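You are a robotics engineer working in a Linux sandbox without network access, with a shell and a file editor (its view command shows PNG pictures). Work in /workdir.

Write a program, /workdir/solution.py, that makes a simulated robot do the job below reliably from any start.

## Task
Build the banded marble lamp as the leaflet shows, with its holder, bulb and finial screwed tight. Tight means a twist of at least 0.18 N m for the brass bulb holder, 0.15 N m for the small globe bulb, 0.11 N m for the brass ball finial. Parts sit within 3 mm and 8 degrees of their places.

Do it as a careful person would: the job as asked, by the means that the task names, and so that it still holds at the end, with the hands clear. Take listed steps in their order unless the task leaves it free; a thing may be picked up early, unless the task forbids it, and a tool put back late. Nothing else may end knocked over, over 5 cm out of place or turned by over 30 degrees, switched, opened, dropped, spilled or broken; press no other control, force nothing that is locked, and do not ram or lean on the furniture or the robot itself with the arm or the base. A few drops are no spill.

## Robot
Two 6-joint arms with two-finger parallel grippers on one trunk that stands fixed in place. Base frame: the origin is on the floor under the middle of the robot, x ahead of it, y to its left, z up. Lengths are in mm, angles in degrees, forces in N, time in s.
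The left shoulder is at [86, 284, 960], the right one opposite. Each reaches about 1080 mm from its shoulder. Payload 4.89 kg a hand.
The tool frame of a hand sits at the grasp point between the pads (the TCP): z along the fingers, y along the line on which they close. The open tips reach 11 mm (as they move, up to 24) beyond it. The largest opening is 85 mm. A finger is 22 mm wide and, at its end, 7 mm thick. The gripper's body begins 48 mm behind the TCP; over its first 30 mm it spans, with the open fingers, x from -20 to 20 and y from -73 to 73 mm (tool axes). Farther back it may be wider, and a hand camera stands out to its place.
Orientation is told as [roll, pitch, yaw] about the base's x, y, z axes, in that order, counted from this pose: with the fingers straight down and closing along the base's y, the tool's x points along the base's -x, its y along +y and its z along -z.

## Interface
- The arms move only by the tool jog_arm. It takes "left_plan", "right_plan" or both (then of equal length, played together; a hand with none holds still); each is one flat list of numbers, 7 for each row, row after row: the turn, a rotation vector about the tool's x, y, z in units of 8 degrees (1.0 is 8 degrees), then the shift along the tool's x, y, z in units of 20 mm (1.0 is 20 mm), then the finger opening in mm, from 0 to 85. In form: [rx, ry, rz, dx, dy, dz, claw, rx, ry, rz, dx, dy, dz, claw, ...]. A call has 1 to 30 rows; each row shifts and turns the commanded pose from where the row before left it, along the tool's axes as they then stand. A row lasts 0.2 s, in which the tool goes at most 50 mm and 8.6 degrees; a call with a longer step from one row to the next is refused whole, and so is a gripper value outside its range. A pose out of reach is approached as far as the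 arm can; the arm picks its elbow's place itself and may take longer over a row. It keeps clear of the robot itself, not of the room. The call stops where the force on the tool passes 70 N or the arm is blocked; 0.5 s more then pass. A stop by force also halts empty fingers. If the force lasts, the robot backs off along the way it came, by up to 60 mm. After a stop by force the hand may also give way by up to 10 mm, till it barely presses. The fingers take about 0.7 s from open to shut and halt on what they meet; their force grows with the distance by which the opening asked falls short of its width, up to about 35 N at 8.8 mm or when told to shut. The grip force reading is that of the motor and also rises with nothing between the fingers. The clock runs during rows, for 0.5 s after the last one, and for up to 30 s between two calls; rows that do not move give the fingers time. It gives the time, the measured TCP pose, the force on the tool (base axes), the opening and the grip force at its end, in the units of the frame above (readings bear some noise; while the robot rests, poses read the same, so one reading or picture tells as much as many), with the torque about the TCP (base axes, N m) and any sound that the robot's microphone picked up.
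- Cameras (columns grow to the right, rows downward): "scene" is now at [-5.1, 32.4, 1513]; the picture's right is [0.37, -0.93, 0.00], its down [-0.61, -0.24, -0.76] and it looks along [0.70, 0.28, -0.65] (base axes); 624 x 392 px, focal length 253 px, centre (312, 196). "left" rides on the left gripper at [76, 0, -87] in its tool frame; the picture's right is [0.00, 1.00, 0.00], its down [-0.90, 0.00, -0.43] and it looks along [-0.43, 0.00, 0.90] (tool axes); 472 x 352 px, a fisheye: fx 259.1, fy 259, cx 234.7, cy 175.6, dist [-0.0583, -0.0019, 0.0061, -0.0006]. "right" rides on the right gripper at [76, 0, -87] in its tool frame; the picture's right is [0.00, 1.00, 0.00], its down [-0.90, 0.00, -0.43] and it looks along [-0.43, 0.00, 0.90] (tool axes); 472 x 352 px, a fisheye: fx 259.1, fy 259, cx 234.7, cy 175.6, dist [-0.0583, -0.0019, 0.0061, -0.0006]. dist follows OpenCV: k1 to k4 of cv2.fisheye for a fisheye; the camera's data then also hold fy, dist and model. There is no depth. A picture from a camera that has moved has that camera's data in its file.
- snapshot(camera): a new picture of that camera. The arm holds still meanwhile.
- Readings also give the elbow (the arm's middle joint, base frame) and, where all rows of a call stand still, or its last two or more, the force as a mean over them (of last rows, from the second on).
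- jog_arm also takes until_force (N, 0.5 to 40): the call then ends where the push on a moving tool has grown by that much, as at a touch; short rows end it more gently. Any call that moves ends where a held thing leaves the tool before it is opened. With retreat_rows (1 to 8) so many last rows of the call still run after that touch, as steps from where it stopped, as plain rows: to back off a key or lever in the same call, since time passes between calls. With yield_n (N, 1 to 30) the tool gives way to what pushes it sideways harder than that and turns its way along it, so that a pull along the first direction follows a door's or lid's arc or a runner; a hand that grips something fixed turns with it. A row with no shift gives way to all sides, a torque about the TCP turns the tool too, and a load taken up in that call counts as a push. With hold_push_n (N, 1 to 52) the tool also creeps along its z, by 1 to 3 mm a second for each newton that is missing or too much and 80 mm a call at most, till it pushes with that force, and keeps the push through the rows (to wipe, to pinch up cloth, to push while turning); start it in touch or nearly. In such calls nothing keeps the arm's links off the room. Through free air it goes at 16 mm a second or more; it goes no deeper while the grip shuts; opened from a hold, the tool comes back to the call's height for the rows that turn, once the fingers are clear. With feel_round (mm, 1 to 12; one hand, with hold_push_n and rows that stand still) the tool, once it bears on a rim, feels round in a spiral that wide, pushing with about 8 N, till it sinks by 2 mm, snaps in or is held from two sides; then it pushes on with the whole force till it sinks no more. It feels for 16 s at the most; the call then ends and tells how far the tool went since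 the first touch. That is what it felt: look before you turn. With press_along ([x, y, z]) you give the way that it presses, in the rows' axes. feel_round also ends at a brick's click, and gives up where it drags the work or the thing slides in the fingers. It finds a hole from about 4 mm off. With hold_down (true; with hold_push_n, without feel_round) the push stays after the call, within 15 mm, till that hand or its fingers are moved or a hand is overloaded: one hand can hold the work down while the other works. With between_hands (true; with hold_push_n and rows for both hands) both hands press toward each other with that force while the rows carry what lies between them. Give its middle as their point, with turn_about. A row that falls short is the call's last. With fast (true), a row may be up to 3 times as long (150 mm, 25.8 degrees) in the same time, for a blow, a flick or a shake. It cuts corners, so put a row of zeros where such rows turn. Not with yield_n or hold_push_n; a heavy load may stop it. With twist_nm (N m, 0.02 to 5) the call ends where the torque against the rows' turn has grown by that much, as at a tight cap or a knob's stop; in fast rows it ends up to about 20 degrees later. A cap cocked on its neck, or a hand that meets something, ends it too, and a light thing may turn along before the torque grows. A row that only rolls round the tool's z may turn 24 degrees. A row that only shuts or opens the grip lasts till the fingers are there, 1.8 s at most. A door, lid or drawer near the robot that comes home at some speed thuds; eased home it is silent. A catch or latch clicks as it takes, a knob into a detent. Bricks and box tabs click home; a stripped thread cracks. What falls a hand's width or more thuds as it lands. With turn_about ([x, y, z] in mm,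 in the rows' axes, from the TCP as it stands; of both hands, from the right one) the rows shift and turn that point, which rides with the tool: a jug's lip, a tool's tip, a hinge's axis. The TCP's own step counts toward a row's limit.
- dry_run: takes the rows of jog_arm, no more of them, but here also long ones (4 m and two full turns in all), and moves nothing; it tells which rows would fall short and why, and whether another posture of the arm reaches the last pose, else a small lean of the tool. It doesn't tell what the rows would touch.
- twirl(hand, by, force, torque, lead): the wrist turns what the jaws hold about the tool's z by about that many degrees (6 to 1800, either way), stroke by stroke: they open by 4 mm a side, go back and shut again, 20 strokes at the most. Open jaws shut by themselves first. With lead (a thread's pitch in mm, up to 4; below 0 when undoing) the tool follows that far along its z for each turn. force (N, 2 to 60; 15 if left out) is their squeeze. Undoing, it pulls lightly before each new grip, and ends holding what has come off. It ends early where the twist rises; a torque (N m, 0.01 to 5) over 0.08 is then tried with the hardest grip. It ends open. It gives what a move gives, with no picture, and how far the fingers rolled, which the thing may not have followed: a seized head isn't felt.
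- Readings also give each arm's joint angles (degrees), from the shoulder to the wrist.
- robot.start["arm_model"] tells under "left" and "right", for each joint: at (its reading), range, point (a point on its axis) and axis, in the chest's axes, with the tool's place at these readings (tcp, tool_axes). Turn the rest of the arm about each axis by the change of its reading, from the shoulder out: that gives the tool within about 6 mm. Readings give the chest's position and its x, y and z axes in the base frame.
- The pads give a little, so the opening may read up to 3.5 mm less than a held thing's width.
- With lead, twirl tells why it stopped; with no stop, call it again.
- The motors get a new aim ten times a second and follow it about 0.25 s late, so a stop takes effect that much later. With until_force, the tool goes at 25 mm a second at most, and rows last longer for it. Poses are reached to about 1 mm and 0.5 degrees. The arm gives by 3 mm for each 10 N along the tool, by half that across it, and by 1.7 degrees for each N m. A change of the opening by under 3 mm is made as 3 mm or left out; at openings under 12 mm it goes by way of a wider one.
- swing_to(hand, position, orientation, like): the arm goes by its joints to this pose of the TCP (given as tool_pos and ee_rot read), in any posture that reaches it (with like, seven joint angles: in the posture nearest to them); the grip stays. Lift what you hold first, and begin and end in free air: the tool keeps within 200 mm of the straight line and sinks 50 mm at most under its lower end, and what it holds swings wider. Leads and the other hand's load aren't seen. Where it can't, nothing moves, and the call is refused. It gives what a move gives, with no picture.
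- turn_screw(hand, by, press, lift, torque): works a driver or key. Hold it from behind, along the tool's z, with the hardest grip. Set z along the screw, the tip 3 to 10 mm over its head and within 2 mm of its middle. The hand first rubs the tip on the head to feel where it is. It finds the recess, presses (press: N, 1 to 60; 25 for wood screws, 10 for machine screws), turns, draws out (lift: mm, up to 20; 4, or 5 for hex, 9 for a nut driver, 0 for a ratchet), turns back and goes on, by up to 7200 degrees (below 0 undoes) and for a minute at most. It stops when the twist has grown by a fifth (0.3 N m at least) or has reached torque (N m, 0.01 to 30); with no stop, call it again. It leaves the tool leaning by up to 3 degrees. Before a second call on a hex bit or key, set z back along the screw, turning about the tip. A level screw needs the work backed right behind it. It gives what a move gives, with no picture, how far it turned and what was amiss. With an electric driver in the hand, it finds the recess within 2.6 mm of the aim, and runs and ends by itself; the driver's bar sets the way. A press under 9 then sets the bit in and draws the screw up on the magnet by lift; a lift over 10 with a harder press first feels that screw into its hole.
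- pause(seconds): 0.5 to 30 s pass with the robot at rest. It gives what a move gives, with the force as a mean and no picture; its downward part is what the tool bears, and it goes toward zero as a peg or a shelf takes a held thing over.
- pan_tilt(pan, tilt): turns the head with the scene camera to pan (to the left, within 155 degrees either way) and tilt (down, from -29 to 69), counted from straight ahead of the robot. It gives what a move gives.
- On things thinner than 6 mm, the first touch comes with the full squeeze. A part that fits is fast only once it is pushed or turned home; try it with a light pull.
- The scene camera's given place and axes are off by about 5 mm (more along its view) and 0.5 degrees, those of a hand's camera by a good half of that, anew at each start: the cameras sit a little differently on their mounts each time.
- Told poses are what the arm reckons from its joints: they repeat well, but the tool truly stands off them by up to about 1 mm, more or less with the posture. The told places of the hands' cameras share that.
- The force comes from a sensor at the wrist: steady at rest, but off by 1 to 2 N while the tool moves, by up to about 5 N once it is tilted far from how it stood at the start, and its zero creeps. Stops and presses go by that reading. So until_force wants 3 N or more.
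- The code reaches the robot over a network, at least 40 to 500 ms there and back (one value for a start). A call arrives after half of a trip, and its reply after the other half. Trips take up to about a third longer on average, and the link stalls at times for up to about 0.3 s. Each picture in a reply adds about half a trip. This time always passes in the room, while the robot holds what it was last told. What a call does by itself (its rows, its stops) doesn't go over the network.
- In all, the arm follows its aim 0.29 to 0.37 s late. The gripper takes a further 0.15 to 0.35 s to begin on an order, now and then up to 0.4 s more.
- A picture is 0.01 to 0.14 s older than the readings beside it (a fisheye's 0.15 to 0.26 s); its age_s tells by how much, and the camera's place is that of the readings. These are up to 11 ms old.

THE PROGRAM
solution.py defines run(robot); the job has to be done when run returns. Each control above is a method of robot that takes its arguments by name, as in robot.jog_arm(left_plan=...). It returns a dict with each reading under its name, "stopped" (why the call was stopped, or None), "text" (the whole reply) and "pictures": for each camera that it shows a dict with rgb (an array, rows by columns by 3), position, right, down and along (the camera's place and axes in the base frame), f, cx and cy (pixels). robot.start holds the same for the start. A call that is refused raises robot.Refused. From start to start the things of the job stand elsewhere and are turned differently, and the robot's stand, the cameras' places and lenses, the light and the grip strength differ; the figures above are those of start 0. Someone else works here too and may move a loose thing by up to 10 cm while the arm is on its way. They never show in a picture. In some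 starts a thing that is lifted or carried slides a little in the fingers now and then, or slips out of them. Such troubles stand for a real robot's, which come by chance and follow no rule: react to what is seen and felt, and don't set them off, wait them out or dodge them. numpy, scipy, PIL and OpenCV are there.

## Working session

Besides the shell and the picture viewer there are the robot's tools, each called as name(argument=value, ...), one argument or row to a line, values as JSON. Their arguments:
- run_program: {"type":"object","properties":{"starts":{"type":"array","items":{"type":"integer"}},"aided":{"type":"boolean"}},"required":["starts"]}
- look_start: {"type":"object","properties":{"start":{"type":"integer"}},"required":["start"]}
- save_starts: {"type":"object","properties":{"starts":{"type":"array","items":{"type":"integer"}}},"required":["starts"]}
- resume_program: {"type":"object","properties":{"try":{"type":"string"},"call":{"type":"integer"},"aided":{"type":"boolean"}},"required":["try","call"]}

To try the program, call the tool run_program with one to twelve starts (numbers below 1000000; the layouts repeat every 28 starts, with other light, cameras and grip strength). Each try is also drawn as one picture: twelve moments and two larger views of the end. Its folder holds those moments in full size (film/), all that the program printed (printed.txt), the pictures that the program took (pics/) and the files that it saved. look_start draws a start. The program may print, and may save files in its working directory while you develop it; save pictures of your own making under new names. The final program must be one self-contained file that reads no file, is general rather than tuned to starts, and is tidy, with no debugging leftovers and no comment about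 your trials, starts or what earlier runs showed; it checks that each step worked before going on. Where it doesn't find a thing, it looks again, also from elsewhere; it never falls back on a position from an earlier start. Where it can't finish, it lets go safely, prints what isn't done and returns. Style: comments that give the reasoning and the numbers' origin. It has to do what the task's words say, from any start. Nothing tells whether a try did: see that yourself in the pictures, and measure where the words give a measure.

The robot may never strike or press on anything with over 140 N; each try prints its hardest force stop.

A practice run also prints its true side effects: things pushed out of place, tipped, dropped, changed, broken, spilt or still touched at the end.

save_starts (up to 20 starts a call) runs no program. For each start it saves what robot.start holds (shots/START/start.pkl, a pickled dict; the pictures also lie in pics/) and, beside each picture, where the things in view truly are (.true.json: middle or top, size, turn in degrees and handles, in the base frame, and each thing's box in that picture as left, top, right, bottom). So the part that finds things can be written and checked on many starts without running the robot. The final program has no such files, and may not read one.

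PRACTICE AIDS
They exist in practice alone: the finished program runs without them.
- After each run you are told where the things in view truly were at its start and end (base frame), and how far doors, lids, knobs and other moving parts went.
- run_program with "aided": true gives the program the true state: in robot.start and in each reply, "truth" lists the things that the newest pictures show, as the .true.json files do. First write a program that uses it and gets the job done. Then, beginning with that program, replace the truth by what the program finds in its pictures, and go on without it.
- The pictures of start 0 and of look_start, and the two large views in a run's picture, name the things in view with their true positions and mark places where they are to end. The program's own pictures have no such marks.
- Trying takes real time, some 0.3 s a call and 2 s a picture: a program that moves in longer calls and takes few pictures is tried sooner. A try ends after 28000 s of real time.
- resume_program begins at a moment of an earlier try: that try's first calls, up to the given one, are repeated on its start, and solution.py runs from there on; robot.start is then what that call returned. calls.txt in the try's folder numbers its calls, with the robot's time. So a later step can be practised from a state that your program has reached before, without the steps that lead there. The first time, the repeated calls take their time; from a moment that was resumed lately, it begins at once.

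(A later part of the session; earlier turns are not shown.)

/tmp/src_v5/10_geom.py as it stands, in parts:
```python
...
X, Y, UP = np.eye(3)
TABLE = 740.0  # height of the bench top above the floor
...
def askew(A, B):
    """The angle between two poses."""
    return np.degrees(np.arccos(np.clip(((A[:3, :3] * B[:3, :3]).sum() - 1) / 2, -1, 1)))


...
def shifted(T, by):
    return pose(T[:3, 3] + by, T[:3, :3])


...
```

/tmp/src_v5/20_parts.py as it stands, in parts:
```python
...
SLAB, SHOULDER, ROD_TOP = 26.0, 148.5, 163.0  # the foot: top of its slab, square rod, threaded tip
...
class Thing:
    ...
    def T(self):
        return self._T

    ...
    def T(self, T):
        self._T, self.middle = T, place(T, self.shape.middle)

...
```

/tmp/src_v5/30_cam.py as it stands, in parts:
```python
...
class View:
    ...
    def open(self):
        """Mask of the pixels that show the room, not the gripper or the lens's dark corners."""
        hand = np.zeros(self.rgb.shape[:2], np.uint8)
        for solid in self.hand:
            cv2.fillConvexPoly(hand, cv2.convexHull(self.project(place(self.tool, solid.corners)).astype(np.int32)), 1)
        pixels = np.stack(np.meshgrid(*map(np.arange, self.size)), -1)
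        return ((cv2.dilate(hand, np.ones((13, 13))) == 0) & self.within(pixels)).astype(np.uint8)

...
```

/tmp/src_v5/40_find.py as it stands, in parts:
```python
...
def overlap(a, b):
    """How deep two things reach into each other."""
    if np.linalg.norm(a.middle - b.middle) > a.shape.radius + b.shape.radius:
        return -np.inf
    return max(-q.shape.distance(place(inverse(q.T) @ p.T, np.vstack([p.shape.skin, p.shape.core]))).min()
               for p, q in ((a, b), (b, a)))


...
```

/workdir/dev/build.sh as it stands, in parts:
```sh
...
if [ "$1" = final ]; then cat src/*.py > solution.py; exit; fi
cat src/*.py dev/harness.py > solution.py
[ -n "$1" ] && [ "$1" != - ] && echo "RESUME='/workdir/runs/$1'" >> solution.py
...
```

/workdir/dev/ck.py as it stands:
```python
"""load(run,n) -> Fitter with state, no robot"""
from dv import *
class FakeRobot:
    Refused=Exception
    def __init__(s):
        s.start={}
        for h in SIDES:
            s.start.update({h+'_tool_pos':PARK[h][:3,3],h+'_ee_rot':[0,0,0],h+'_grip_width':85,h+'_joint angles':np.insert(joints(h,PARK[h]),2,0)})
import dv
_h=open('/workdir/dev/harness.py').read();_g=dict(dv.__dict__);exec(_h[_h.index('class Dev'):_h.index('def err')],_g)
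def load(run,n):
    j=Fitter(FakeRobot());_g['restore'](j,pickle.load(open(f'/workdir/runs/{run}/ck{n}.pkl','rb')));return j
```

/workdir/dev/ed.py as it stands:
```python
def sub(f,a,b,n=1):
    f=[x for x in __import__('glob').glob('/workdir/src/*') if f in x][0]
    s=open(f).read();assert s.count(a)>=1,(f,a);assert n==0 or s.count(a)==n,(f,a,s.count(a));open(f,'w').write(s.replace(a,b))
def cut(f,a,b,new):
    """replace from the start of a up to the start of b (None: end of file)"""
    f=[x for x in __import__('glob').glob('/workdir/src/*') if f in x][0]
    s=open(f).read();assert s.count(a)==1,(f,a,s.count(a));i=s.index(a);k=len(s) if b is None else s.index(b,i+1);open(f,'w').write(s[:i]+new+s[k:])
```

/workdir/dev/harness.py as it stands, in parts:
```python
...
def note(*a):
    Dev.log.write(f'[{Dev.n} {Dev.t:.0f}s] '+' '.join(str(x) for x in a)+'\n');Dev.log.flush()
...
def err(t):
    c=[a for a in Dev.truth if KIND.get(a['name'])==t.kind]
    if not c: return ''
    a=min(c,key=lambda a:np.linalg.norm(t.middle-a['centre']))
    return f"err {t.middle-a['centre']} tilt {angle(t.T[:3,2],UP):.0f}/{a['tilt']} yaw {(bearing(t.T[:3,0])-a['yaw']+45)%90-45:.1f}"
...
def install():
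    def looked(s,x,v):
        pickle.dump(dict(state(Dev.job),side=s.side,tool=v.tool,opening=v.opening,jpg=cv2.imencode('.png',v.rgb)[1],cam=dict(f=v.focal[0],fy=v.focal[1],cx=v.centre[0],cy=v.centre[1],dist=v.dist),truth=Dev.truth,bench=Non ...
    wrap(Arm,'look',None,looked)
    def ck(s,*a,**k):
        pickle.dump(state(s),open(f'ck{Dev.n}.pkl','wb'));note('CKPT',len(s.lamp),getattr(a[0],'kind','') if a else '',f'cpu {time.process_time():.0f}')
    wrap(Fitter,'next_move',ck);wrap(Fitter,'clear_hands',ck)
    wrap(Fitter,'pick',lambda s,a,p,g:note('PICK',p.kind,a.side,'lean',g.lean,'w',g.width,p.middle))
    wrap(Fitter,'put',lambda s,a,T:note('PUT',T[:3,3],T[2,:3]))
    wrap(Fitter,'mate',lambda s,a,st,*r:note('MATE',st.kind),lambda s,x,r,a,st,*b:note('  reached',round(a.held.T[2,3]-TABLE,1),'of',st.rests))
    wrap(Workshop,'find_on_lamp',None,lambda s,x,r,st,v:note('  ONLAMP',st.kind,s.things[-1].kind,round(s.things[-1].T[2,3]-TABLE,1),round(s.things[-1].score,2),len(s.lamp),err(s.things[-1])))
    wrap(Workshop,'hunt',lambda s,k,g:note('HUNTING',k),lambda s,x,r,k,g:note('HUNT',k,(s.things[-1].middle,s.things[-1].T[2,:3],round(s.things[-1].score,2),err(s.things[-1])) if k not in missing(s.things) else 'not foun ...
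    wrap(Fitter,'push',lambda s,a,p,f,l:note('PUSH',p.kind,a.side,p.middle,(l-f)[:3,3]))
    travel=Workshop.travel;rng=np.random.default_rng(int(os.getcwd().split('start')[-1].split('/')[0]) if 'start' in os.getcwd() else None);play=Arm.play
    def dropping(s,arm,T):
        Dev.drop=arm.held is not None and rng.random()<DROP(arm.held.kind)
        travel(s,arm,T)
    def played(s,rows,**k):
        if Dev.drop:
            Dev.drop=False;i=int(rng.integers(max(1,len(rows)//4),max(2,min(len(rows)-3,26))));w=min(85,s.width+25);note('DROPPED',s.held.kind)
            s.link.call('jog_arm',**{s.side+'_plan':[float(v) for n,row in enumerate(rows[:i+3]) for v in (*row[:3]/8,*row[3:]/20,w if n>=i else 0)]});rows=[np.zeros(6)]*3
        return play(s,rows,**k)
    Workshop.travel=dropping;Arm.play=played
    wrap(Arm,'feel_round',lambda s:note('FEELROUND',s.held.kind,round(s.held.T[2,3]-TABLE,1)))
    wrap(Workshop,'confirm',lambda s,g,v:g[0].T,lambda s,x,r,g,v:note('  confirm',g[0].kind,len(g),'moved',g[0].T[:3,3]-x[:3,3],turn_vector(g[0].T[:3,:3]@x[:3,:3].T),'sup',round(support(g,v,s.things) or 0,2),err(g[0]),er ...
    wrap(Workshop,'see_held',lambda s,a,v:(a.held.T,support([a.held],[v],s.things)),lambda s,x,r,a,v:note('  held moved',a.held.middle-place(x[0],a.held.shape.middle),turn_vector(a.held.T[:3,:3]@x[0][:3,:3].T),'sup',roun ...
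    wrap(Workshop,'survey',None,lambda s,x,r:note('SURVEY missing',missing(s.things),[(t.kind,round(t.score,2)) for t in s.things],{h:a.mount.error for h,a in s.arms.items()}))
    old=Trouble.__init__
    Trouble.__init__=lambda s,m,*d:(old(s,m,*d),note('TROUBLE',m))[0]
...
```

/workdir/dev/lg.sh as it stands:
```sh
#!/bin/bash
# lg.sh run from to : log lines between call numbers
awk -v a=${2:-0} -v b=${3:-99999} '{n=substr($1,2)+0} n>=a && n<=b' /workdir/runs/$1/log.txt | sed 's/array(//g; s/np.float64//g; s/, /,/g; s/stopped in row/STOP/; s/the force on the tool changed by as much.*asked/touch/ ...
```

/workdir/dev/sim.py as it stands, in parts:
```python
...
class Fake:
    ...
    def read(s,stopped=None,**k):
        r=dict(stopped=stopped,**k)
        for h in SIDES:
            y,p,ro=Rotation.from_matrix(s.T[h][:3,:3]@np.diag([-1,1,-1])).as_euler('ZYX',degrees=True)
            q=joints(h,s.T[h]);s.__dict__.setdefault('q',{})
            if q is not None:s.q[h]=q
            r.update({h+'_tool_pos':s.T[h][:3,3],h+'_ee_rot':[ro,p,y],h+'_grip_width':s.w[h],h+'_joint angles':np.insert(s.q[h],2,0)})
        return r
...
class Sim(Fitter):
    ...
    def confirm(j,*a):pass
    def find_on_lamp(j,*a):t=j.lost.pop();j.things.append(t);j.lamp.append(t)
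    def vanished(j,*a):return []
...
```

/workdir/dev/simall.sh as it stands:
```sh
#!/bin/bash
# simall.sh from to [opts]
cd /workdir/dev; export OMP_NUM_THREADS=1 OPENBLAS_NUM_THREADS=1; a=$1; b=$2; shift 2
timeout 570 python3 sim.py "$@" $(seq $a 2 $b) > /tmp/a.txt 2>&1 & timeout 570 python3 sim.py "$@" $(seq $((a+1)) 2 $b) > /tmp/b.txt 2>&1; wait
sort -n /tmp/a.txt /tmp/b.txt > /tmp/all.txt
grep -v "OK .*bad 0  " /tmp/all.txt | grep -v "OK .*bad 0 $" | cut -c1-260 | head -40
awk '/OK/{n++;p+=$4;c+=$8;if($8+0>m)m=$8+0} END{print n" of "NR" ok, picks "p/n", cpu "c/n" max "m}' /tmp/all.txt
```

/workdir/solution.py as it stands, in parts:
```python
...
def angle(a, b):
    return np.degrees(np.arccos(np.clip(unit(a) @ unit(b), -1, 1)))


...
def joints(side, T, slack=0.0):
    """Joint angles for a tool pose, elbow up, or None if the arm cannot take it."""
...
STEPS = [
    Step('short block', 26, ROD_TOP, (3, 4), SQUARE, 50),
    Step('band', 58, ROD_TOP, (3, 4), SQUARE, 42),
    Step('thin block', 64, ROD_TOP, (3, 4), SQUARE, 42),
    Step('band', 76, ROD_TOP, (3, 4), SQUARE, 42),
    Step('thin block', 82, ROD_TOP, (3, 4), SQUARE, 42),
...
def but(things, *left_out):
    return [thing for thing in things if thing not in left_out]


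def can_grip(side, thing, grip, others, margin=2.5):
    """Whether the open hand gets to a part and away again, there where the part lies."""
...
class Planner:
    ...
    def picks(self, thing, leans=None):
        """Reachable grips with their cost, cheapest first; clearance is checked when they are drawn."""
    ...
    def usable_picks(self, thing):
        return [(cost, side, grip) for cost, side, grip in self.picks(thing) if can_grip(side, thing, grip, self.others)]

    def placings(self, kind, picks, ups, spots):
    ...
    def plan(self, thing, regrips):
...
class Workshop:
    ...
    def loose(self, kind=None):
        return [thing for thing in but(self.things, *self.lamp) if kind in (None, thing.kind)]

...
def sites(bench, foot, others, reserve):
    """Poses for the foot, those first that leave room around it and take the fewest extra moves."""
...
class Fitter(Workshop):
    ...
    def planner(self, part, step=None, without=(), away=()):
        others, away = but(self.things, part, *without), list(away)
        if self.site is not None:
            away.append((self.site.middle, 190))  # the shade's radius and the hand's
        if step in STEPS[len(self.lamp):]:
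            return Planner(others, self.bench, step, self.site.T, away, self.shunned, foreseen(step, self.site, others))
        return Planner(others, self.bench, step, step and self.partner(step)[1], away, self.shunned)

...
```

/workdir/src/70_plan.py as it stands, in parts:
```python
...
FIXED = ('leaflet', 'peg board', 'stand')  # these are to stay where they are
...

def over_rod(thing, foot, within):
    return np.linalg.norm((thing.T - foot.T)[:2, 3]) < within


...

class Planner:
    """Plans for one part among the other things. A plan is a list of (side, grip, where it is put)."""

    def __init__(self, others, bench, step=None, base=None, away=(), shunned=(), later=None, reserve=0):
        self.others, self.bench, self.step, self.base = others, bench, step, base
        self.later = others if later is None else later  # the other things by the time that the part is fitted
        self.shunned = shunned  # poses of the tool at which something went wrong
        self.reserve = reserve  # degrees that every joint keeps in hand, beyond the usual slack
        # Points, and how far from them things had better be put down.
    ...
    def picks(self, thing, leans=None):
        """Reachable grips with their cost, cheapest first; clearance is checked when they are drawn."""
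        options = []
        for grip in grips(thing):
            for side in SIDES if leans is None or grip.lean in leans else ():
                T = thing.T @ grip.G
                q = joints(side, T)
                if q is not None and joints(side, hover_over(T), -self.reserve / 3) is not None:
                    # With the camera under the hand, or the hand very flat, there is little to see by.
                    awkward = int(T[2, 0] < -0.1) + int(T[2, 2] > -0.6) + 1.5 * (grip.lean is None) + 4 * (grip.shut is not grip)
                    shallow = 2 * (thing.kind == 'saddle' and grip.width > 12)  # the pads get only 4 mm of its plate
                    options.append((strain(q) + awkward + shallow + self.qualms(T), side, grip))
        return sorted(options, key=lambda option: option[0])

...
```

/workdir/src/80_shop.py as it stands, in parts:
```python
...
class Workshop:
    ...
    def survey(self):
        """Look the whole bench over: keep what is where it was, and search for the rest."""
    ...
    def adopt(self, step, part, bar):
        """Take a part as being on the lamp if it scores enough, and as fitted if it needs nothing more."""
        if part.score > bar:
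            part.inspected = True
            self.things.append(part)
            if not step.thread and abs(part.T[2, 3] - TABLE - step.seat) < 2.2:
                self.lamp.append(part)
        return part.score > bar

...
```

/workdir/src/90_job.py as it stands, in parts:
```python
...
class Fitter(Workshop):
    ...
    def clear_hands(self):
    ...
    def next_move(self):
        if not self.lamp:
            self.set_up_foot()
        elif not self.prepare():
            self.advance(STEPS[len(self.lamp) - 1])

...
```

```bash
cd /workdir/dev; python3 - <<'E'
from ed import *
sub('80_shop','''            if not step.thread and abs(part.T[2, 3] - TABLE - step.seat) < 2.2:
''','''            if not step.thread and not (step.on_rod and part.T[2, 3] - TABLE > (step.seat + SHOULDER) / 2):
''')
cut('70_plan','def over_rod','class Planner','''def in_line(thing, other, within):
    return np.linalg.norm((thing.T - other.T)[:2, 3]) < within


def lifts_off(thing, others):
    """Whether nothing lies on the part. What it is threaded onto does not count."""
    others = [other for other in others if other.kind not in FIXED and not (in_line(thing, other, 5) and other.T[2, 3] < thing.T[2, 3])]
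    return all(overlap(Thing(thing.kind, shifted(thing.T, lift * UP)), other) < 2.5 for other in others for lift in (6, 12, 20))


''')
sub('80_shop','over_rod','in_line');sub('90_job','over_rod','in_line')
s=open('harness.py').read()
s=s.replace("""note('  ONLAMP',st.kind,s.things[-1].kind,round(s.things[-1].T[2,3]-TABLE,1),round(s.things[-1].score,2),len(s.lamp),err(s.things[-1])))""","""note('  ONLAMP',st.kind,round(r.T[2,3]-TABLE,1),round(r.score,2),len(s.lamp),err(r)))""")
open('harness.py','w').write(s)
s=open('sim.py').read()
s=s.replace("def find_on_lamp(j,*a):t=j.lost.pop();j.things.append(t);j.lamp.append(t)","def find_on_lamp(j,*a):t=j.lost.pop();t.score=1;return t")
open('sim.py','w').write(s)
E
cat harness.py | cut -c1-240; cat build.sh; cat x_drop.py; ./build.sh - && ./simall.sh 0 27
```

```text
# ---------------- dev harness (not in the final file) ----------------
import pickle, time, os, traceback, json
np.set_printoptions(precision=1, suppress=True, linewidth=200)
KIND={'marble lamp foot':'foot','short marble block':'short block','brass band':'band','thin marble block':'thin block','tall marble block':'tall block','harp saddle':'saddle','brass lamp harp':'harp','small lampshade':'shade','brass bulb h
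class Dev:
    n=0;job=None;log=None;truth=[];looks=[];t=0;drop=False
def note(*a):
    Dev.log.write(f'[{Dev.n} {Dev.t:.0f}s] '+' '.join(str(x) for x in a)+'\n');Dev.log.flush()
class Spy:
    def __init__(s,r): s.r=r;s.start=r.start;s.Refused=r.Refused
    def __getattr__(s,name):
        def f(**k):
            try: o=getattr(s.r,name)(**k)
            except s.r.Refused as e: note('REFUSED',name,e);raise
            Dev.n+=1
            if o.get('truth'): Dev.truth=o['truth']
            if name!='snapshot':
                Dev.t=o['time_s'];h='left' if 'left_plan' in k or k.get('hand')=='left' else 'right'
                opt={a:(np.round(b,2).tolist() if a!='hand' else b) for a,b in k.items() if 'plan' not in a}
                note('   ',name[:5],h[0],len(k.get(h+'_plan',[]))//7,opt or '',o[h+'_tool_pos'],o[h+'_ee_rot'],'F',o[h+'_contact_force'],'T',o[h+'_torque'],'w',o[h+'_grip_width'],(o['stopped'] or '')[:400 if name=='twirl' else 75],
                  {a:v for a,v in o.items() if not a.startswith(('left_','right_','chest','head','time','text','truth','pictures','stopped','left joints','right joints'))} or '')
            return o
        return f
def state(j):
    ix={id(t):i for i,t in enumerate(j.things)}
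    return dict(n=Dev.n,things=[dict(kind=t.kind,T=t.T,level=t.level,inspected=t.inspected,doubted=t.doubted,fallen=t.fallen,ready=t.ready) for t in j.things],extra=dict(shunned=j.shunned,fruitless=j.fruitless),lost=[(t.kind,t.T,t.fallen) f
      arms={h:(a.mount.error,a.opening,ix.get(id(a.held)),a.in_hand) for h,a in j.arms.items()})
def restore(j,S):
    Dev.n=S['n'];j.things=[]
    for d in S['things']:
        t=Thing(d['kind'],d['T'],d['level']);t.inspected=d['inspected'];t.doubted=d.get('doubted',False);t.fallen=d.get('fallen',False);t.ready=d.get('ready',False);j.things.append(t)
    for k,T,f in S.get('lost',[]): j.lost.append(Thing(k,T));j.lost[-1].fallen=f
    x=S.get('site',S['lamp'][0] if S['lamp'] else None);j.site=None if x is None else j.things[x] if isinstance(x,int) else Thing('foot',x)
    j.lamp=[j.things[i] for i in S['lamp']];j.bench=None if S['bench'] is None else np.unpackbits(S['bench']).reshape(GRID_SIZE)
    j.__dict__.update(S.get('extra',{}))
    for h,(e,o,i,H) in S['arms'].items():
        j.arms[h].source=S.get('source',{}).get(h)
        a=j.arms[h];a.mount.correct(e-a.mount.error);a.opening=o;a.held=None if i is None else j.things[i];a.in_hand=H
def err(t):
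    c=[a for a in Dev.truth if KIND.get(a['name'])==t.kind]
    if not c: return ''
    a=min(c,key=lambda a:np.linalg.norm(t.middle-a['centre']))
    return f"err {t.middle-a['centre']} tilt {angle(t.T[:3,2],UP):.0f}/{a['tilt']} yaw {(bearing(t.T[:3,0])-a['yaw']+45)%90-45:.1f}"
def wrap(cls,name,before=None,after=None):
    f=getattr(cls,name)
    def g(s,*a,**k):
        x=before(s,*a,**k) if before else None
        try: r=f(s,*a,**k)
        except Trouble as e:
            if name in('confirm','see_held'): after(s,x,None,*a,**k)
            raise
        if after: after(s,x,r,*a,**k)
        return r
    setattr(cls,name,g)
def install():
    def looked(s,x,v):
        pickle.dump(dict(state(Dev.job),side=s.side,tool=v.tool,opening=v.opening,jpg=cv2.imencode('.png',v.rgb)[1],cam=dict(f=v.focal[0],fy=v.focal[1],cx=v.centre[0],cy=v.centre[1],dist=v.dist),truth=Dev.truth,bench=None),Dev.looks);Dev.lo
    wrap(Arm,'look',None,looked)
    def ck(s,*a,**k):
        pickle.dump(state(s),open(f'ck{Dev.n}.pkl','wb'));note('CKPT',len(s.lamp),getattr(a[0],'kind','') if a else '',f'cpu {time.process_time():.0f}')
    wrap(Fitter,'next_move',ck);wrap(Fitter,'clear_hands',ck)
    wrap(Fitter,'pick',lambda s,a,p,g:note('PICK',p.kind,a.side,'lean',g.lean,'w',g.width,p.middle))
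    wrap(Fitter,'put',lambda s,a,T:note('PUT',T[:3,3],T[2,:3]))
    wrap(Fitter,'mate',lambda s,a,st,*r:note('MATE',st.kind),lambda s,x,r,a,st,*b:note('  reached',round(a.held.T[2,3]-TABLE,1),'of',st.rests))
    wrap(Workshop,'find_on_lamp',None,lambda s,x,r,st,v:note('  ONLAMP',st.kind,round(r.T[2,3]-TABLE,1),round(r.score,2),len(s.lamp),err(r)))
    wrap(Workshop,'hunt',lambda s,k,g:note('HUNTING',k),lambda s,x,r,k,g:note('HUNT',k,(s.things[-1].middle,s.things[-1].T[2,:3],round(s.things[-1].score,2),err(s.things[-1])) if k not in missing(s.things) else 'not found'))
    wrap(Fitter,'push',lambda s,a,p,f,l:note('PUSH',p.kind,a.side,p.middle,(l-f)[:3,3]))
    travel=Workshop.travel;rng=np.random.default_rng(int(os.getcwd().split('start')[-1].split('/')[0]) if 'start' in os.getcwd() else None);play=Arm.play
    def dropping(s,arm,T):
        Dev.drop=arm.held is not None and rng.random()<DROP(arm.held.kind)
        travel(s,arm,T)
    def played(s,rows,**k):
        if Dev.drop:
            Dev.drop=False;i=int(rng.integers(max(1,len(rows)//4),max(2,min(len(rows)-3,26))));w=min(85,s.width+25);note('DROPPED',s.held.kind)
            s.link.call('jog_arm',**{s.side+'_plan':[float(v) for n,row in enumerate(rows[:i+3]) for v in (*row[:3]/8,*row[3:]/20,w if n>=i else 0)]});rows=[np.zeros(6)]*3
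        return play(s,rows,**k)
    Workshop.travel=dropping;Arm.play=played
    wrap(Arm,'feel_round',lambda s:note('FEELROUND',s.held.kind,round(s.held.T[2,3]-TABLE,1)))
    wrap(Workshop,'confirm',lambda s,g,v:g[0].T,lambda s,x,r,g,v:note('  confirm',g[0].kind,len(g),'moved',g[0].T[:3,3]-x[:3,3],turn_vector(g[0].T[:3,:3]@x[:3,:3].T),'sup',round(support(g,v,s.things) or 0,2),err(g[0]),err(g[-1]) if len(g)>1
    wrap(Workshop,'see_held',lambda s,a,v:(a.held.T,support([a.held],[v],s.things)),lambda s,x,r,a,v:note('  held moved',a.held.middle-place(x[0],a.held.shape.middle),turn_vector(a.held.T[:3,:3]@x[0][:3,:3].T),'sup',round(x[1] or 0,2),round
    wrap(Workshop,'survey',None,lambda s,x,r:note('SURVEY missing',missing(s.things),[(t.kind,round(t.score,2)) for t in s.things],{h:a.mount.error for h,a in s.arms.items()}))
    old=Trouble.__init__
    Trouble.__init__=lambda s,m,*d:(old(s,m,*d),note('TROUBLE',m))[0]
def run(robot):
    Dev.log=open('log.txt','w');Dev.looks=open('looks.pkl','wb');install()
    Dev.job=j=Fitter(Spy(robot))
    if RESUME: restore(j,pickle.load(open(RESUME,'rb')))
    try: MAIN(j)
    except BaseException: print(traceback.format_exc()[-200:]);note(traceback.format_exc())
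    print('lamp',len(j.lamp),f'{Dev.t:.0f}s cpu {time.process_time():.0f}')
RESUME=None
def DROP(kind): return 0
def MAIN(j): j.build()
#!/bin/bash
# build.sh final | build.sh [resume ckpt|-] [extra.py]
cd /workdir
if [ "$1" = final ]; then cat src/*.py > solution.py; exit; fi
cat src/*.py dev/harness.py > solution.py
[ -n "$1" ] && [ "$1" != - ] && echo "RESUME='/workdir/runs/$1'" >> solution.py
[ -n "$2" ] && cat dev/$2 >> solution.py
python3 -m py_compile solution.py && echo built
def DROP(kind): return 0.2*(int(os.getcwd().split('start')[-1].split('/')[0])%2)*(kind!='foot') if 'start' in os.getcwd() else 0
built
3 OK   picks 19 sim 1058s cpu 19s bad 0 {'the left arm finds no free way': 1} 
28 of 28 ok, picks 18.25, cpu 25.3929 max 40
```

```bash
cd /workdir/dev; export OMP_NUM_THREADS=1; python3 sim.py -v 3 | cut -c1-150 | tail -42 | head -42 | grep -B6 -A8 TROUBLE; python3 sim.py -v 12 | cut -c1-100 | grep -A1 "pick foot\|harp"; python3 sim.py -v 10 | cut -c1-100 | grep -A1 "pick foot\|harp\|shade"
```

```text
18.6 pick bulb right 0 [ 742. -181.  788.]
18.7   mate bulb 168
19.2 pick harp right 1 [ 740. -285.  817.]
19.2   mate harp 150
19.4 pick shade left 0 [884. -19. 794.]
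19.5   mate shade 166
19.8 TROUBLE the left arm finds no free way; looking again
19.8   put [810. 160. 740.] [  0.   0. 100.]
20.3 survey 13
20.3 pick shade left 0 [810. 160. 794.]
20.4   mate shade 166
20.6 pick finial left 0 [710. 250. 760.]
20.7   mate finial 268.5
3 OK   picks 19 sim 1058s cpu 20s bad 0 {'the left arm finds no free way': 1} 
19.0 pick foot left 3 [956.  39. 821.]
19.1   put [742.  60. 740.] [  0.   0. 100.]
--
22.2 pick harp left 1 [ 737. -166.  818.]
22.3   mate harp 150
22.7 pick shade right 0 [ 916. -205.  794.]
12.6 pick shade right None [1044.    5.  794.]
12.6   put [ 710. -310.  740.] [  0.   0. 100.]
--
32.1 pick harp left 0 [ 710. -157.  818.]
32.2   mate harp 150
32.9 pick shade left 1 [ 710. -310.  794.]
32.9   mate shade 166
33.2 pick finial left 0 [690. 150. 760.]
```

```bash
cd /workdir/dev; export OMP_NUM_THREADS=1; python3 - <<'E'
from ed import *
sub('70_plan','''        return [(cost, side, grip) for cost, side, grip in self.picks(thing) if can_grip(side, thing, grip, self.others)]
''','''        usable = [(cost, side, grip) for cost, side, grip in self.picks(thing) if can_grip(side, thing, grip, self.others)]
        return [(cost, side, grip) for cost, side, grip in usable if grip.shut is grip] or usable  # tipping comes last
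''')
sub('70_plan',' + 4 * (grip.shut is not grip)','')
E
./build.sh 027_start66/ck$(ls ../runs/027_start66 | grep ck | sed 's/ck//;s/.pkl//' | sort -n | awk '$1>75' | head -1).pkl; tail -1 ../solution.py; cat > t47.py <<'E'
from ck import *
j=load('027_start66',int(sys.argv[1]));part=j.loose('shade')[0];print(part.middle)
if j.site is None: j.site=next(sites(j.bench,j.loose('foot')[0],but(j.things,j.loose('foot')[0])))
pl=j.planner(part,STEPS[-2]);P=pl.plan(part,1)
for side,g,T in P:print(side,g.lean,g.opening,angle(g.G[:3,2],g.shut.G[:3,2]),T[:3,3],(part.T@g.G)[:3,2].round(2),joints(side,part.T@g.G))
E
python3 t47.py $(tail -1 ../solution.py | sed 's/.*ck//;s/.pkl.*//')
```

```text
built
RESUME='/workdir/runs/027_start66/ck107.pkl'
[1092.43   34.65  794.  ]
right None 36 40.000000000136055 [ 700. -310.  740.] [ 0.54  0.34 -0.77] [  12.86   78.9    21.15  138.43   77.71 -105.04]
right 0 24 0.00011459665254114654 [670.  60. 906.] [-0. -0. -1.] None
```

```bash
cd /workdir/dev; python3 - <<'E'
from ed import *
sub('70_plan','''+ 1.5 * (grip.lean is None)
''','''+ 1.5 * (grip.lean is None) + askew(grip.G, grip.shut.G) / 10
''')
E
cat > x_one.py <<'E'
def MAIN(j):
    for _ in range(MOVES):
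        try: j.next_move()
        except Trouble as t: print(t); j.clear_hands(); j.survey()
MOVES=1
E
./build.sh 027_start66/ck107.pkl x_one.py; python3 t47.py 107
```

```text
built
[1092.43   34.65  794.  ]
right None 36 40.000000000136055 [ 700. -310.  740.] [ 0.54  0.34 -0.77] [  12.86   78.9    21.15  138.43   77.71 -105.04]
right 0 24 0.00011459665254114654 [670.  60. 906.] [-0. -0. -1.] None
```

resume_program(
  try="027_start66",
  call=107,
)

```text
start 66: the program ran to its end; ended at 332 s after 16 calls; force stops 0; side effects: none; picture: runs/028_start66/film.png
truly, at the start (base frame, mm): marble lamp foot middle [794.0, 318.0, 821.0], turned 99.0 degrees; short marble block middle [873.0, 442.0, 756.0], turned 126.0 degrees; brass band middle [668.0, 583.0, 761.0], turned -93.0 degrees; thin marble block middle [885.0, 654.0, 746.0], turned -176.0 degrees; brass band middle [664.0, 508.0, 761.0], turned -93.0 degrees; thin marble block middle [769.0, 430.0, 746.0], turned -92.0 degrees; brass band middle [661.0, 433.0, 761.0], turned -93.0 degrees; tall marble block middle [789.0, 207.0, 762.0], turned 107.0 degrees; harp saddle middle [819.0, 665.0, 752.0], turned 68.0 degrees; brass lamp harp middle [710.0, -156.0, 817.0], turned -96.0 degrees; small lampshade middle [1044.0, 5.0, 794.0], turned -19.0 degrees; brass bulb holder middle [812.0, 90.0, 755.0], turned -66.0 degrees; small globe bulb middle [644.0, 43.0, 759.0], turned -7.0 degrees; brass ball finial middle [888.0, 115.0, 752.0], turned 139.0 degrees; oak peg board middle [662.0, 458.0, 751.0], turned -93.0 degrees; oak parts stand middle [714.0, -111.0, 755.0], turned -96.0 degrees
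truly, at the end (base frame, mm): marble lamp foot middle [794.0, 318.0, 821.0], turned 99.0 degrees; short marble block middle [873.0, 442.0, 756.0], turned 126.0 degrees; brass band middle [668.0, 583.0, 761.0], turned -93.0 degrees; thin marble block middle [885.0, 654.0, 746.0], turned -176.0 degrees; brass band middle [664.0, 508.0, 761.0], turned -93.0 degrees; thin marble block middle [769.0, 430.0, 746.0], turned -92.0 degrees; brass band middle [661.0, 433.0, 761.0], turned -93.0 degrees; tall marble block middle [789.0, 207.0, 762.0], turned 107.0 degrees; harp saddle middle [819.0, 665.0, 752.0], turned 68.0 degrees; brass lamp harp middle [710.0, -156.0, 817.0], turned -96.0 degrees; small lampshade middle [700.0, -310.0, 794.0], turned 68.0 degrees; brass bulb holder middle [810.0, -300.0, 760.0], turned -151.0 degrees; small globe bulb middle [720.0, -51.0, 788.0], turned -179.0 degrees; brass ball finial middle [888.0, 115.0, 752.0], turned 139.0 degrees; oak parts stand middle [714.0, -111.0, 755.0], turned -96.0 degrees; oak peg board middle [662.0, 458.0, 751.0], turned -93.0 degrees
lamp 0 332s cpu 5
```

```bash
cd /workdir/dev; ./lg.sh 028_start66 0 999 200; ./build.sh 027_start73/ck324.pkl x_one.py; python3 lk.py 028_start66 0 1 2 -raw >/dev/null 2>&1; ls /tmp/m.png
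```

```text
[107 0s] CKPT 0  cpu 1
[107 0s] PICK shade right lean None w 4 [1092.4   34.7  794. ]
[108 298s]     jog_a r 18  [992.0,-31.0,891.4] [-39.8,0.0,121.8] F [0.1,0.2,-0.5] T [-0.05,-0.01,0.03] w 36.4  
[109 298s]     look
[109 298s]   confirm shade 1 moved [ 0.8 -1.  -0. ] [ 0.  -0.  -0.6] sup 0.59  
[110 300s]     jog_a r 8 {'until_force': 5.0} [1011.6,-16.8,864.3] [-39.8,0.0,121.8] F [0.3,-0.4,-1.3] T [0.04,-0.06,0.08] w 36.4  
[111 302s]     jog_a r 4 {'until_force': 5.0} [1021.6,-10.7,849.7] [-40.1,0.2,121.8] F [-0.6,-0.4,-0.9] T [0.03,-0.14,0.04] w 36.4  
[112 304s]     jog_a r 3  [1021.6,-10.7,849.6] [-40.0,0.2,121.8] F [0.2,-0.2,-1.0] T [-0.01,0.01,0.06] w 3.6  
[113 306s]     jog_a r 5 {'until_force': 9} [1021.3,-10.9,872.1] [-40.0,0.2,121.8] F [0.3,-0.3,-1.9] T [-0.01,0.0,0.06] w 3.6  
[114 307s]     jog_a r 4  [1021.1,-11.0,904.9] [-40.0,0.2,121.8] F [0.2,-0.3,-2.5] T [0.04,-0.06,0.05] w 3.6  
[114 307s] PUT [ 700. -310.  740.] [0. 0. 1.]
[115 314s]     jog_a r 30  [902.5,-160.1,977.5] [5.2,-23.5,9.9] F [0.3,0.1,-1.3] T [0.02,0.03,0.03] w 3.6  
[116 321s]     jog_a r 30  [767.8,-333.9,975.8] [3.6,3.4,-119.9] F [0.2,0.5,-0.5] T [-0.1,0.01,0.0] w 3.6  
[117 324s]     jog_a r 14  [737.0,-374.3,905.6] [-0.1,0.3,-150.3] F [-0.1,0.3,-0.6] T [-0.09,-0.03,0.02] w 3.6  
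[118 324s]     look
[118 324s]   held moved [ 6.5  0.4 -4.5] [-0.2 -2.9 -3. ] sup 0.19 0.72 
[119 327s]     jog_a r 3 {'until_force': 5.0} [737.4,-373.8,865.7] [-1.7,-2.3,-147.3] F [-0.1,0.2,0.1] T [-0.05,-0.03,0.01] w 3.6  
[120 329s]     jog_a r 7 {'until_force': 5.0} [737.9,-373.9,857.8] [-1.7,-2.3,-147.3] F [-0.1,-0.1,0.9] T [-0.06,-0.05,0.01] w 3.6 STOP 5 (right hand): touch
[121 330s]     jog_a r 3  [737.9,-373.9,857.8] [-1.7,-2.3,-147.3] F [-0.5,0.6,0.4] T [-0.08,-0.07,0.02] w 23.9  
[122 332s]     jog_a r 6  [738.3,-374.7,913.0] [-1.7,-2.2,-147.3] F [-0.1,0.3,-0.4] T [-0.04,0.01,-0.01] w 23.9  
[123 332s]     look
[123 332s]   confirm shade 1 moved [0.4 1.7 0. ] [0.  0.  0.2] sup 0.69  
built
/tmp/m.png
```

resume_program(
  try="027_start73",
  call=324,
)

```text
start 73: the program ran to its end; ended at 1114 s after 22 calls; force stops 0; side effects: none; picture: runs/029_start73/film.png
truly, at the start (base frame, mm): marble lamp foot middle [869.0, 80.0, 821.0], turned -88.0 degrees; short marble block middle [871.0, 346.0, 756.0], turned 127.0 degrees; brass band middle [734.0, 597.0, 761.0], turned -89.0 degrees; thin marble block middle [901.0, 244.0, 746.0], turned -95.0 degrees; brass band middle [736.0, 522.0, 761.0], turned -89.0 degrees; thin marble block middle [852.0, 576.0, 746.0], turned 87.0 degrees; brass band middle [738.0, 447.0, 761.0], turned -89.0 degrees; tall marble block middle [697.0, 230.0, 762.0], turned -16.0 degrees; harp saddle middle [675.0, 94.0, 752.0], turned -131.0 degrees; brass lamp harp middle [662.0, -212.0, 817.0], turned -95.0 degrees; small lampshade middle [958.0, -95.0, 794.0], turned -17.0 degrees; brass bulb holder middle [757.0, 46.0, 755.0], turned -151.0 degrees; small globe bulb middle [794.0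, -278.0, 759.0], turned 65.0 degrees; brass ball finial middle [766.0, 188.0, 752.0], turned 66.0 degrees; oak parts stand middle [665.0, -167.0, 755.0], turned -95.0 degrees
truly, at the end (base frame, mm): marble lamp foot middle [695.0, 23.0, 821.0], turned -90.0 degrees; short marble block middle [695.0, 23.0, 782.0], turned 90.0 degrees; brass band middle [695.0, 23.0, 819.0], turned 0.0 degrees; brass band middle [695.0, 22.0, 801.0], turned 0.0 degrees; brass band middle [695.0, 23.0, 837.0], turned 90.0 degrees; tall marble block middle [695.0, 22.0, 862.0], turned 180.0 degrees; harp saddle middle [695.0, 23.0, 896.0], turned 0.0 degrees; brass lamp harp middle [662.0, -212.0, 817.0], turned -95.0 degrees; small lampshade middle [958.0, -95.0, 794.0], turned -17.0 degrees; brass bulb holder middle [695.0, 23.0, 910.0], turned 12.0 degrees; small globe bulb middle [669.0, -107.0, 788.0], turned -168.0 degrees; brass ball finial middle [800.0, -280.0, 760.0], turned -149.0 degrees; oak parts stand middle [665.0, -167.0, 755.0], turned -95.0 degrees; oak peg board middle [737.0, 472.0, 751.0], turned -89.0 degrees
lamp 10 1114s cpu 3
```

```bash
cd /workdir/dev; ./lg.sh 029_start73 0 999 300
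```

```text
[324 0s] CKPT 9  cpu 1
[324 0s] PICK holder right lean 0 w 30 [693.6  22.4 917.2]
[325 870s]     jog_a l 21  [500.4,500.2,1101.0] [0.2,-0.2,-0.1] F [0.1,-0.1,0.7] T [0.03,-0.01,-0.01] w 85.2  
[326 876s]     jog_a r 22  [693.3,23.0,997.9] [-0.1,-0.2,90.3] F [-0.6,-1.4,-0.3] T [0.23,-0.1,0.01] w 44.0  
[327 876s]     look
[327 876s]   confirm holder 1 moved [ 0.8 -2.7 -0. ] [-0.   0.  -0.4] sup 0.78  
[328 878s]     jog_a r 8 {'until_force': 5.0} [694.3,19.7,959.1] [-0.2,0.3,89.7] F [-0.3,-1.3,0.0] T [0.2,-0.05,0.04] w 44.0  
[329 880s]     jog_a r 4 {'until_force': 5.0} [694.1,19.4,941.2] [-0.1,-0.2,90.3] F [-0.2,-1.0,-0.1] T [0.14,-0.01,0.03] w 44.0  
[330 955s]     twirl r 0 {'hand': 'right','by': -900,'force': 15,'torque': 0.4,'lead': -1.5} [694.4,21.9,945.0] [0.3,-1.1,80.9] F [0.2,-1.4,-0.1] T [0.22,0.04,0.02] w 44.8  {'fingers rolled': -708.0,'strokes': 7}
[331 976s]     twirl r 0 {'hand': 'right','by': -900,'force': 15,'torque': 0.4,'lead': -1.5} [693.6,21.6,950.0] [-1.1,-0.5,171.1] F [0.5,-1.3,-1.2] T [0.21,0.07,0.02] w 30.0 it has come off its thread and is still held {'fingers rolled': -270.0,'strokes': 3}
[332 977s]     jog_a r 3  [693.5,21.6,949.9] [-1.1,-0.5,171.1] F [0.7,-1.2,-1.5] T [0.2,0.11,0.02] w 30.0  
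[333 979s]     jog_a r 5 {'until_force': 9} [693.9,21.6,972.5] [-1.1,-0.5,171.1] F [-0.2,-0.9,-0.7] T [0.17,-0.01,0.01] w 30.0  
[334 980s]     jog_a r 4  [693.6,21.6,1005.4] [-1.1,-0.5,171.1] F [0.5,-0.7,-1.7] T [0.14,0.07,0.0] w 30.0  
[334 980s] MATE holder
[335 986s]     jog_a r 22  [715.7,35.5,964.4] [0.2,-0.2,30.6] F [0.3,-1.0,0.0] T [0.17,0.04,0.03] w 30.0  
[336 986s]     look
[336 986s]   held moved [-1.  -0.4 -7.3] [-0.4  0.7  0. ] sup 0.38 0.67 
[336 986s]   confirm foot 9 moved [-0.8  0.1 -0. ] [ 0.  -0.  -0.3] sup 0.67  
[337 988s]     jog_a r 3  [694.6,23.4,971.8] [-0.2,0.3,30.1] F [0.6,-0.8,-0.5] T [0.16,0.1,0.01] w 30.0  
[338 989s]     jog_a r 2  [694.7,23.5,962.3] [0.1,-0.2,30.1] F [0.3,-1.1,-0.5] T [0.19,0.04,0.02] w 30.0  
[339 990s]     jog_a r 2  [695.1,22.9,958.3] [0.1,-0.2,30.1] F [0.1,-1.2,-0.6] T [0.22,0.0,0.03] w 30.0  
[340 992s]     jog_a r 4 {'until_force': 5.0} [695.1,22.9,944.9] [0.2,-0.2,30.2] F [0.3,-0.7,1.3] T [0.19,0.02,0.01] w 30.0 STOP 4 (right hand): touch
[340 992s]   reached 153.6 of 157.5
[341 993s]     jog_a r 3  [695.0,23.0,944.8] [-0.3,0.0,30.2] F [0.6,-1.3,0.7] T [0.22,0.09,0.01] w 44.0  
[342 994s]     jog_a r 2 {'until_force': 5.0} [694.3,23.0,937.5] [-0.3,0.0,30.2] F [0.0,-1.1,0.2] T [0.19,-0.01,0.04] w 44.0  
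[343 1063s]     twirl r 0 {'hand': 'right','by': 1800,'force': 15,'torque': 0.27,'lead': 1.5} [694.2,22.4,933.0] [0.1,-0.5,-129.5] F [0.2,-0.4,-0.4] T [0.08,0.01,-0.01] w 44.8  {'fingers rolled': 1060.0,'strokes': 7}
[344 1112s]     twirl r 0 {'hand': 'right','by': 1280,'force': 15,'torque': 0.27,'lead': 1.5} [694.5,22.6,932.7] [-0.2,0.4,28.3] F [-0.2,-0.8,0.0] T [0.15,-0.02,0.01] w 45.2 the twist at the wrist rose to the torque asked for {'fingers rolled': 367.0,'strokes': 5}
[345 1114s]     jog_a r 6  [694.1,22.8,988.0] [-0.2,0.4,28.3] F [-0.3,-1.4,-0.3] T [0.23,-0.02,0.01] w 45.2  
[346 1114s]     look
[346 1114s]   confirm foot 10 moved [-0.4 -0.1 -0. ] [ 0. -0. -0.] sup 0.69  
```

```bash
cd /workdir/dev; ./build.sh - ; ./simall.sh 28 55 -d 0.002; wc -l /tmp/all.txt
```

```text
built
31 FAIL at 8 picks 14 sim 1150s cpu 22s bad 0 {'no grip on the saddle is free': 7} ['band [745.  70.] [0 0 1]', 'moved band [784. 564. 743.]', 'saddle [680.  72.] [0 1 0]']
33 OK   picks 23 sim 1436s cpu 31s bad 0 {'the harp had to be pushed into the open': 1} ['moved finial [ 777. -322.  752.]', 'bulb [ 606. -173.] [1 0 0]', 'moved bulb [634. -88. 758.]', 'harp [ 751. -168.] [0 1 0]', 'harp right [ 751. -168.  748.] [ 34. -12.  
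35 FAIL at 5 picks 14 sim 1524s cpu 42s bad 0 {'the thin block had to be pushed into the open': 8} ['holder [799.  44.] [1 0 0]', 'holder [806.  21.] [1 0 0]', 'short block [913. 155.] [1 0 0]', 'thin block [824.  35.] [0 1 0]', 'thin block left [824.  35. 760
36 OK   picks 23 sim 1339s cpu 26s bad 0 {'the harp had to be pushed into the open': 1} ['finial [721. -31.] [1 0 0]', 'tall block [740.  96.] [1 0 0]', 'harp [ 745. -158.] [0 1 0]', 'harp right [ 745. -158.  748.] [66.  0.  0.] [   0.    0. -100.]']
37 FAIL at 9 picks 14 sim 1071s cpu 156s bad 0 {'no grip on the holder is free': 7} ['moved band [783. 598. 743.]', 'holder [806. -58.] [0 1 0]']
39 FAIL at 5 picks 11 sim 991s cpu 113s bad 0 {'no grip on the thin block is free': 7} ['moved band [867. 531. 743.]', 'thin block [868. 188.] [0 1 0]']
40 FAIL at 5 picks 13 sim 998s cpu 129s bad 0 {'no grip on the thin block is free': 6} ['thin block [898. 330.] [0 0 1]', 'thin block [821.  55.] [1 0 0]']
47 OK   picks 22 sim 1410s cpu 28s bad 0 {'the harp had to be pushed into the open': 1} ['moved bulb [718. -69. 758.]', 'saddle [694. 670.] [0 0 1]', 'harp [ 819. -240.] [0 1 0]', 'harp [ 791. -197.] [0 1 0]', 'harp right [ 791. -197.  748.] [66.  0.  0.] [   
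48 FAIL at 5 picks 12 sim 1186s cpu 76s bad 0 {'the thin block had to be pushed into the open': 7} ['finial [661. 278.] [0 1 0]', 'finial [659. 272.] [1 0 0]', 'thin block [647. 125.] [1 0 0]', 'thin block left [647. 125. 760.] [28. 23.  0.] [-30. -30. -91.]',
16 of 22 ok, picks 20.8125, cpu 34.375 max 64
22 /tmp/all.txt
```

```bash
cd /workdir/dev; export OMP_NUM_THREADS=1; grep -n "ON_ITS_SIDE =" -B3 -A3 ../src/*; cat why.py | head -50; (timeout 280 python3 sim.py -v -d 0.002 31 | grep -v survey | tail -14 | cut -c1-140 > /tmp/a.txt) & (timeout 280 python3 sim.py -v -d 0.002 37 | grep -v survey | tail -16| cut -c1-140 > /tmp/b.txt); wait; cat /tmp/a.txt /tmp/b.txt
```

```text
../src/40_find.py-140-
../src/40_find.py-141-ROUND_PARTS = ('holder', 'bulb', 'finial', 'shade')
../src/40_find.py-142-# How far a part's axis is from plumb when it lies on its side; tapers make this differ from 90 degrees.
../src/40_find.py:143:ON_ITS_SIDE = {'holder': 90, 'finial': 83, 'bulb': 78, 'short block': 104, 'tall block': 82, 'saddle': 90, 'harp': 85, 'shade': 90}
../src/40_find.py-144-
../src/40_find.py-145-# How things are expected to lie. The saddle and the bulb may lean on something flat.
../src/40_find.py-146-USUAL_RESTS = {
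"""why.py [-d c] seeds: top view of the sim's end state, and why grips fail"""
from sim import *
import dv
dv.PATIENCE=4
def top(j,mark=None,k=.8):
    im=np.zeros((int(640*k),int(1250*k),3),np.uint8);px=lambda p:np.column_stack([(800-p[:,1])*k,(1150-p[:,0])*k]).astype(np.int32)
    c=cv2.findContours(j.bench.astype(np.uint8),0,2)[0][0][:,0,::-1]*CELL+GRID_LOW;cv2.fillPoly(im,[px(c)],(40,80,50))
    for t in sorted(j.things,key=lambda t:t.middle[2]):
        col=(255,60,60) if t is mark else (255,255,255) if t in j.lamp else (230,200,90)
        for s in t.shape.solids: cv2.polylines(im,[cv2.convexHull(px(place(t.T,s.corners)))],True,col)
        if t not in j.lamp:cv2.putText(im,t.kind[:4],tuple(px(t.middle[None]-[t.shape.radius*.5+15,-10,0])[0].tolist()),0,.4,col)
    return im
def reasons(j,part,step):
    pl=j.planner(part,step);C=collections.Counter()
    for cost,side,g in pl.picks(part):
        T=part.T@g.G;why=[]
        for name,P,m in(('',T,2.5),('hov-',hover_over(T),2.5)):
            q=joints(side,P)
            if q is None:why.append(name+'reach');continue
            sp=posture(side,q)[1]
            if bench_gap(P,g.opening)<.5:why.append(name+'bench')
            if cdist(sp,PARKED[OTHER[side]]).min()<165:why.append(name+'other arm')
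            for t in pl.others+[part]:
                if hand_gap(P,g.opening,[t])<(.5 if t is part else m):why.append(name+'hand:'+t.kind)
                if arm_gap(sp,[t])<0 and arm_gap(sp,[])>=0:why.append(name+'arm:'+t.kind)
            if arm_gap(sp,[])<0:why.append(name+'arm:bench')
            if why:break
        C[side[0]+' '+(why[0] if why else f'FREE lean {g.lean} fit {g.lean in step.leans and bool(pl.fitting(side,g))}')]+=1
    print('   ',part.kind,part.middle,'up',part.T[2,:3]*100,'lifts',lifts_off(part,pl.others),dict(C))
if __name__=='__main__':
    a=sys.argv[1:];c=0;ims=[]
    if '-d' in a:i=a.index('-d');c=float(a[i+1]);del a[i:i+2]
    for s in a:
        j=play(int(s),False,c);part=None
        if 0<len(j.lamp)<=len(STEPS):
            step=STEPS[len(j.lamp)-1]
            for part in j.loose(step.kind):reasons(j,part,STOWING[step.kind][0] if step.kind in STOWING and not upright(part) else step)
        ims.append(label(top(j,part,.6),s))
    grid(ims,2 if len(ims)<7 else 3)
20.7 pick tall block left 3 [910. 312. 762.]
20.8   mate tall block 100
20.9 pick saddle left 0 [830. 220. 752.]
21.1   mate saddle 144
21.3 DROP saddle [680.  72.] [0 1 0]
21.3 TROUBLE the saddle has slipped out; looking again
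22.3 TROUBLE no grip on the saddle is free; looking again
23.1 TROUBLE no grip on the saddle is free; looking again
23.9 TROUBLE no grip on the saddle is free; looking again
24.7 TROUBLE no grip on the saddle is free; looking again
25.4 TROUBLE no grip on the saddle is free; looking again
26.3 TROUBLE no grip on the saddle is free; looking again
27.3 TROUBLE no grip on the saddle is free; looking again
31 FAIL at 8 picks 14 sim 1150s cpu 26s bad 0 {'no grip on the saddle is free': 7} ['band [745.  70.] [0 0 1]', 'moved band [784. 564. 743.]
20.9 pick tall block left 3 [939. 244. 762.]
21.0   mate tall block 100
21.1 pick saddle left 0 [912. 478. 752.]
21.2   mate saddle 144
21.6 pick holder left 0 [730. 180. 760.]
21.7   mate holder 150
21.9 DROP holder [806. -58.] [0 1 0]
21.9 TROUBLE the holder has slipped out; looking again
41.8 TROUBLE no grip on the holder is free; looking again
57.8 TROUBLE no grip on the holder is free; looking again
76.0 TROUBLE no grip on the holder is free; looking again
93.1 TROUBLE no grip on the holder is free; looking again
110.8 TROUBLE no grip on the holder is free; looking again
128.3 TROUBLE no grip on the holder is free; looking again
146.7 TROUBLE no grip on the holder is free; looking again
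37 FAIL at 9 picks 14 sim 1071s cpu 146s bad 0 {'no grip on the holder is free': 7} ['moved band [783. 598. 743.]', 'holder [806. -58.] [0 1
```

```bash
cd /workdir/dev; export OMP_NUM_THREADS=1; timeout 560 python3 why.py -d 0.002 31 37 39 40 2>&1 | cut -c1-700
```

```text
31 FAIL at 8 picks 14 sim 906s cpu 18s bad 0 {'no grip on the saddle is free': 3} ['band [745.  70.] [0 0 1]', 'moved band [784. 564. 743.]', 'saddle [680.  72.] [0 1 0]']
    saddle [680.  72. 751.] up [  0.  87. -48.] lifts True {'l hand:foot': 13, 'r hand:foot': 7, 'r bench': 1, 'l bench': 1}
37 FAIL at 9 picks 14 sim 827s cpu 70s bad 0 {'no grip on the holder is free': 3} ['moved band [783. 598. 743.]', 'holder [806. -58.] [0 1 0]']
    holder [806. -58. 754.] up [  0. 100.   0.] lifts True {'r hand:foot': 19, 'l hand:foot': 13, 'r bench': 6, 'l bench': 5, 'r hand:saddle': 3, 'l hand:saddle': 1, 'l arm:foot': 1, 'r arm:foot': 1, 'r FREE lean None fit False': 1}
39 FAIL at 5 picks 11 sim 747s cpu 54s bad 0 {'no grip on the thin block is free': 3} ['moved band [867. 531. 743.]', 'thin block [868. 188.] [0 1 0]']
    thin block [868. 188. 760.] up [  0. 100.   0.] lifts True {'l FREE lean 7 fit False': 1, 'l hand:foot': 20, 'l FREE lean 8 fit False': 1, 'l bench': 4, 'l arm:foot': 1, 'r hand:foot': 4, 'r bench': 2}
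40 FAIL at 5 picks 13 sim 754s cpu 53s bad 0 {'no grip on the thin block is free': 2} ['thin block [898. 330.] [0 0 1]', 'thin block [821.  55.] [1 0 0]']
    thin block [821.  55. 760.] up [100.   0.   0.] lifts True {'l hand:foot': 25, 'r hand:foot': 18, 'l hand:stand': 2, 'r hand:stand': 2, 'r bench': 4, 'l bench': 4}
```

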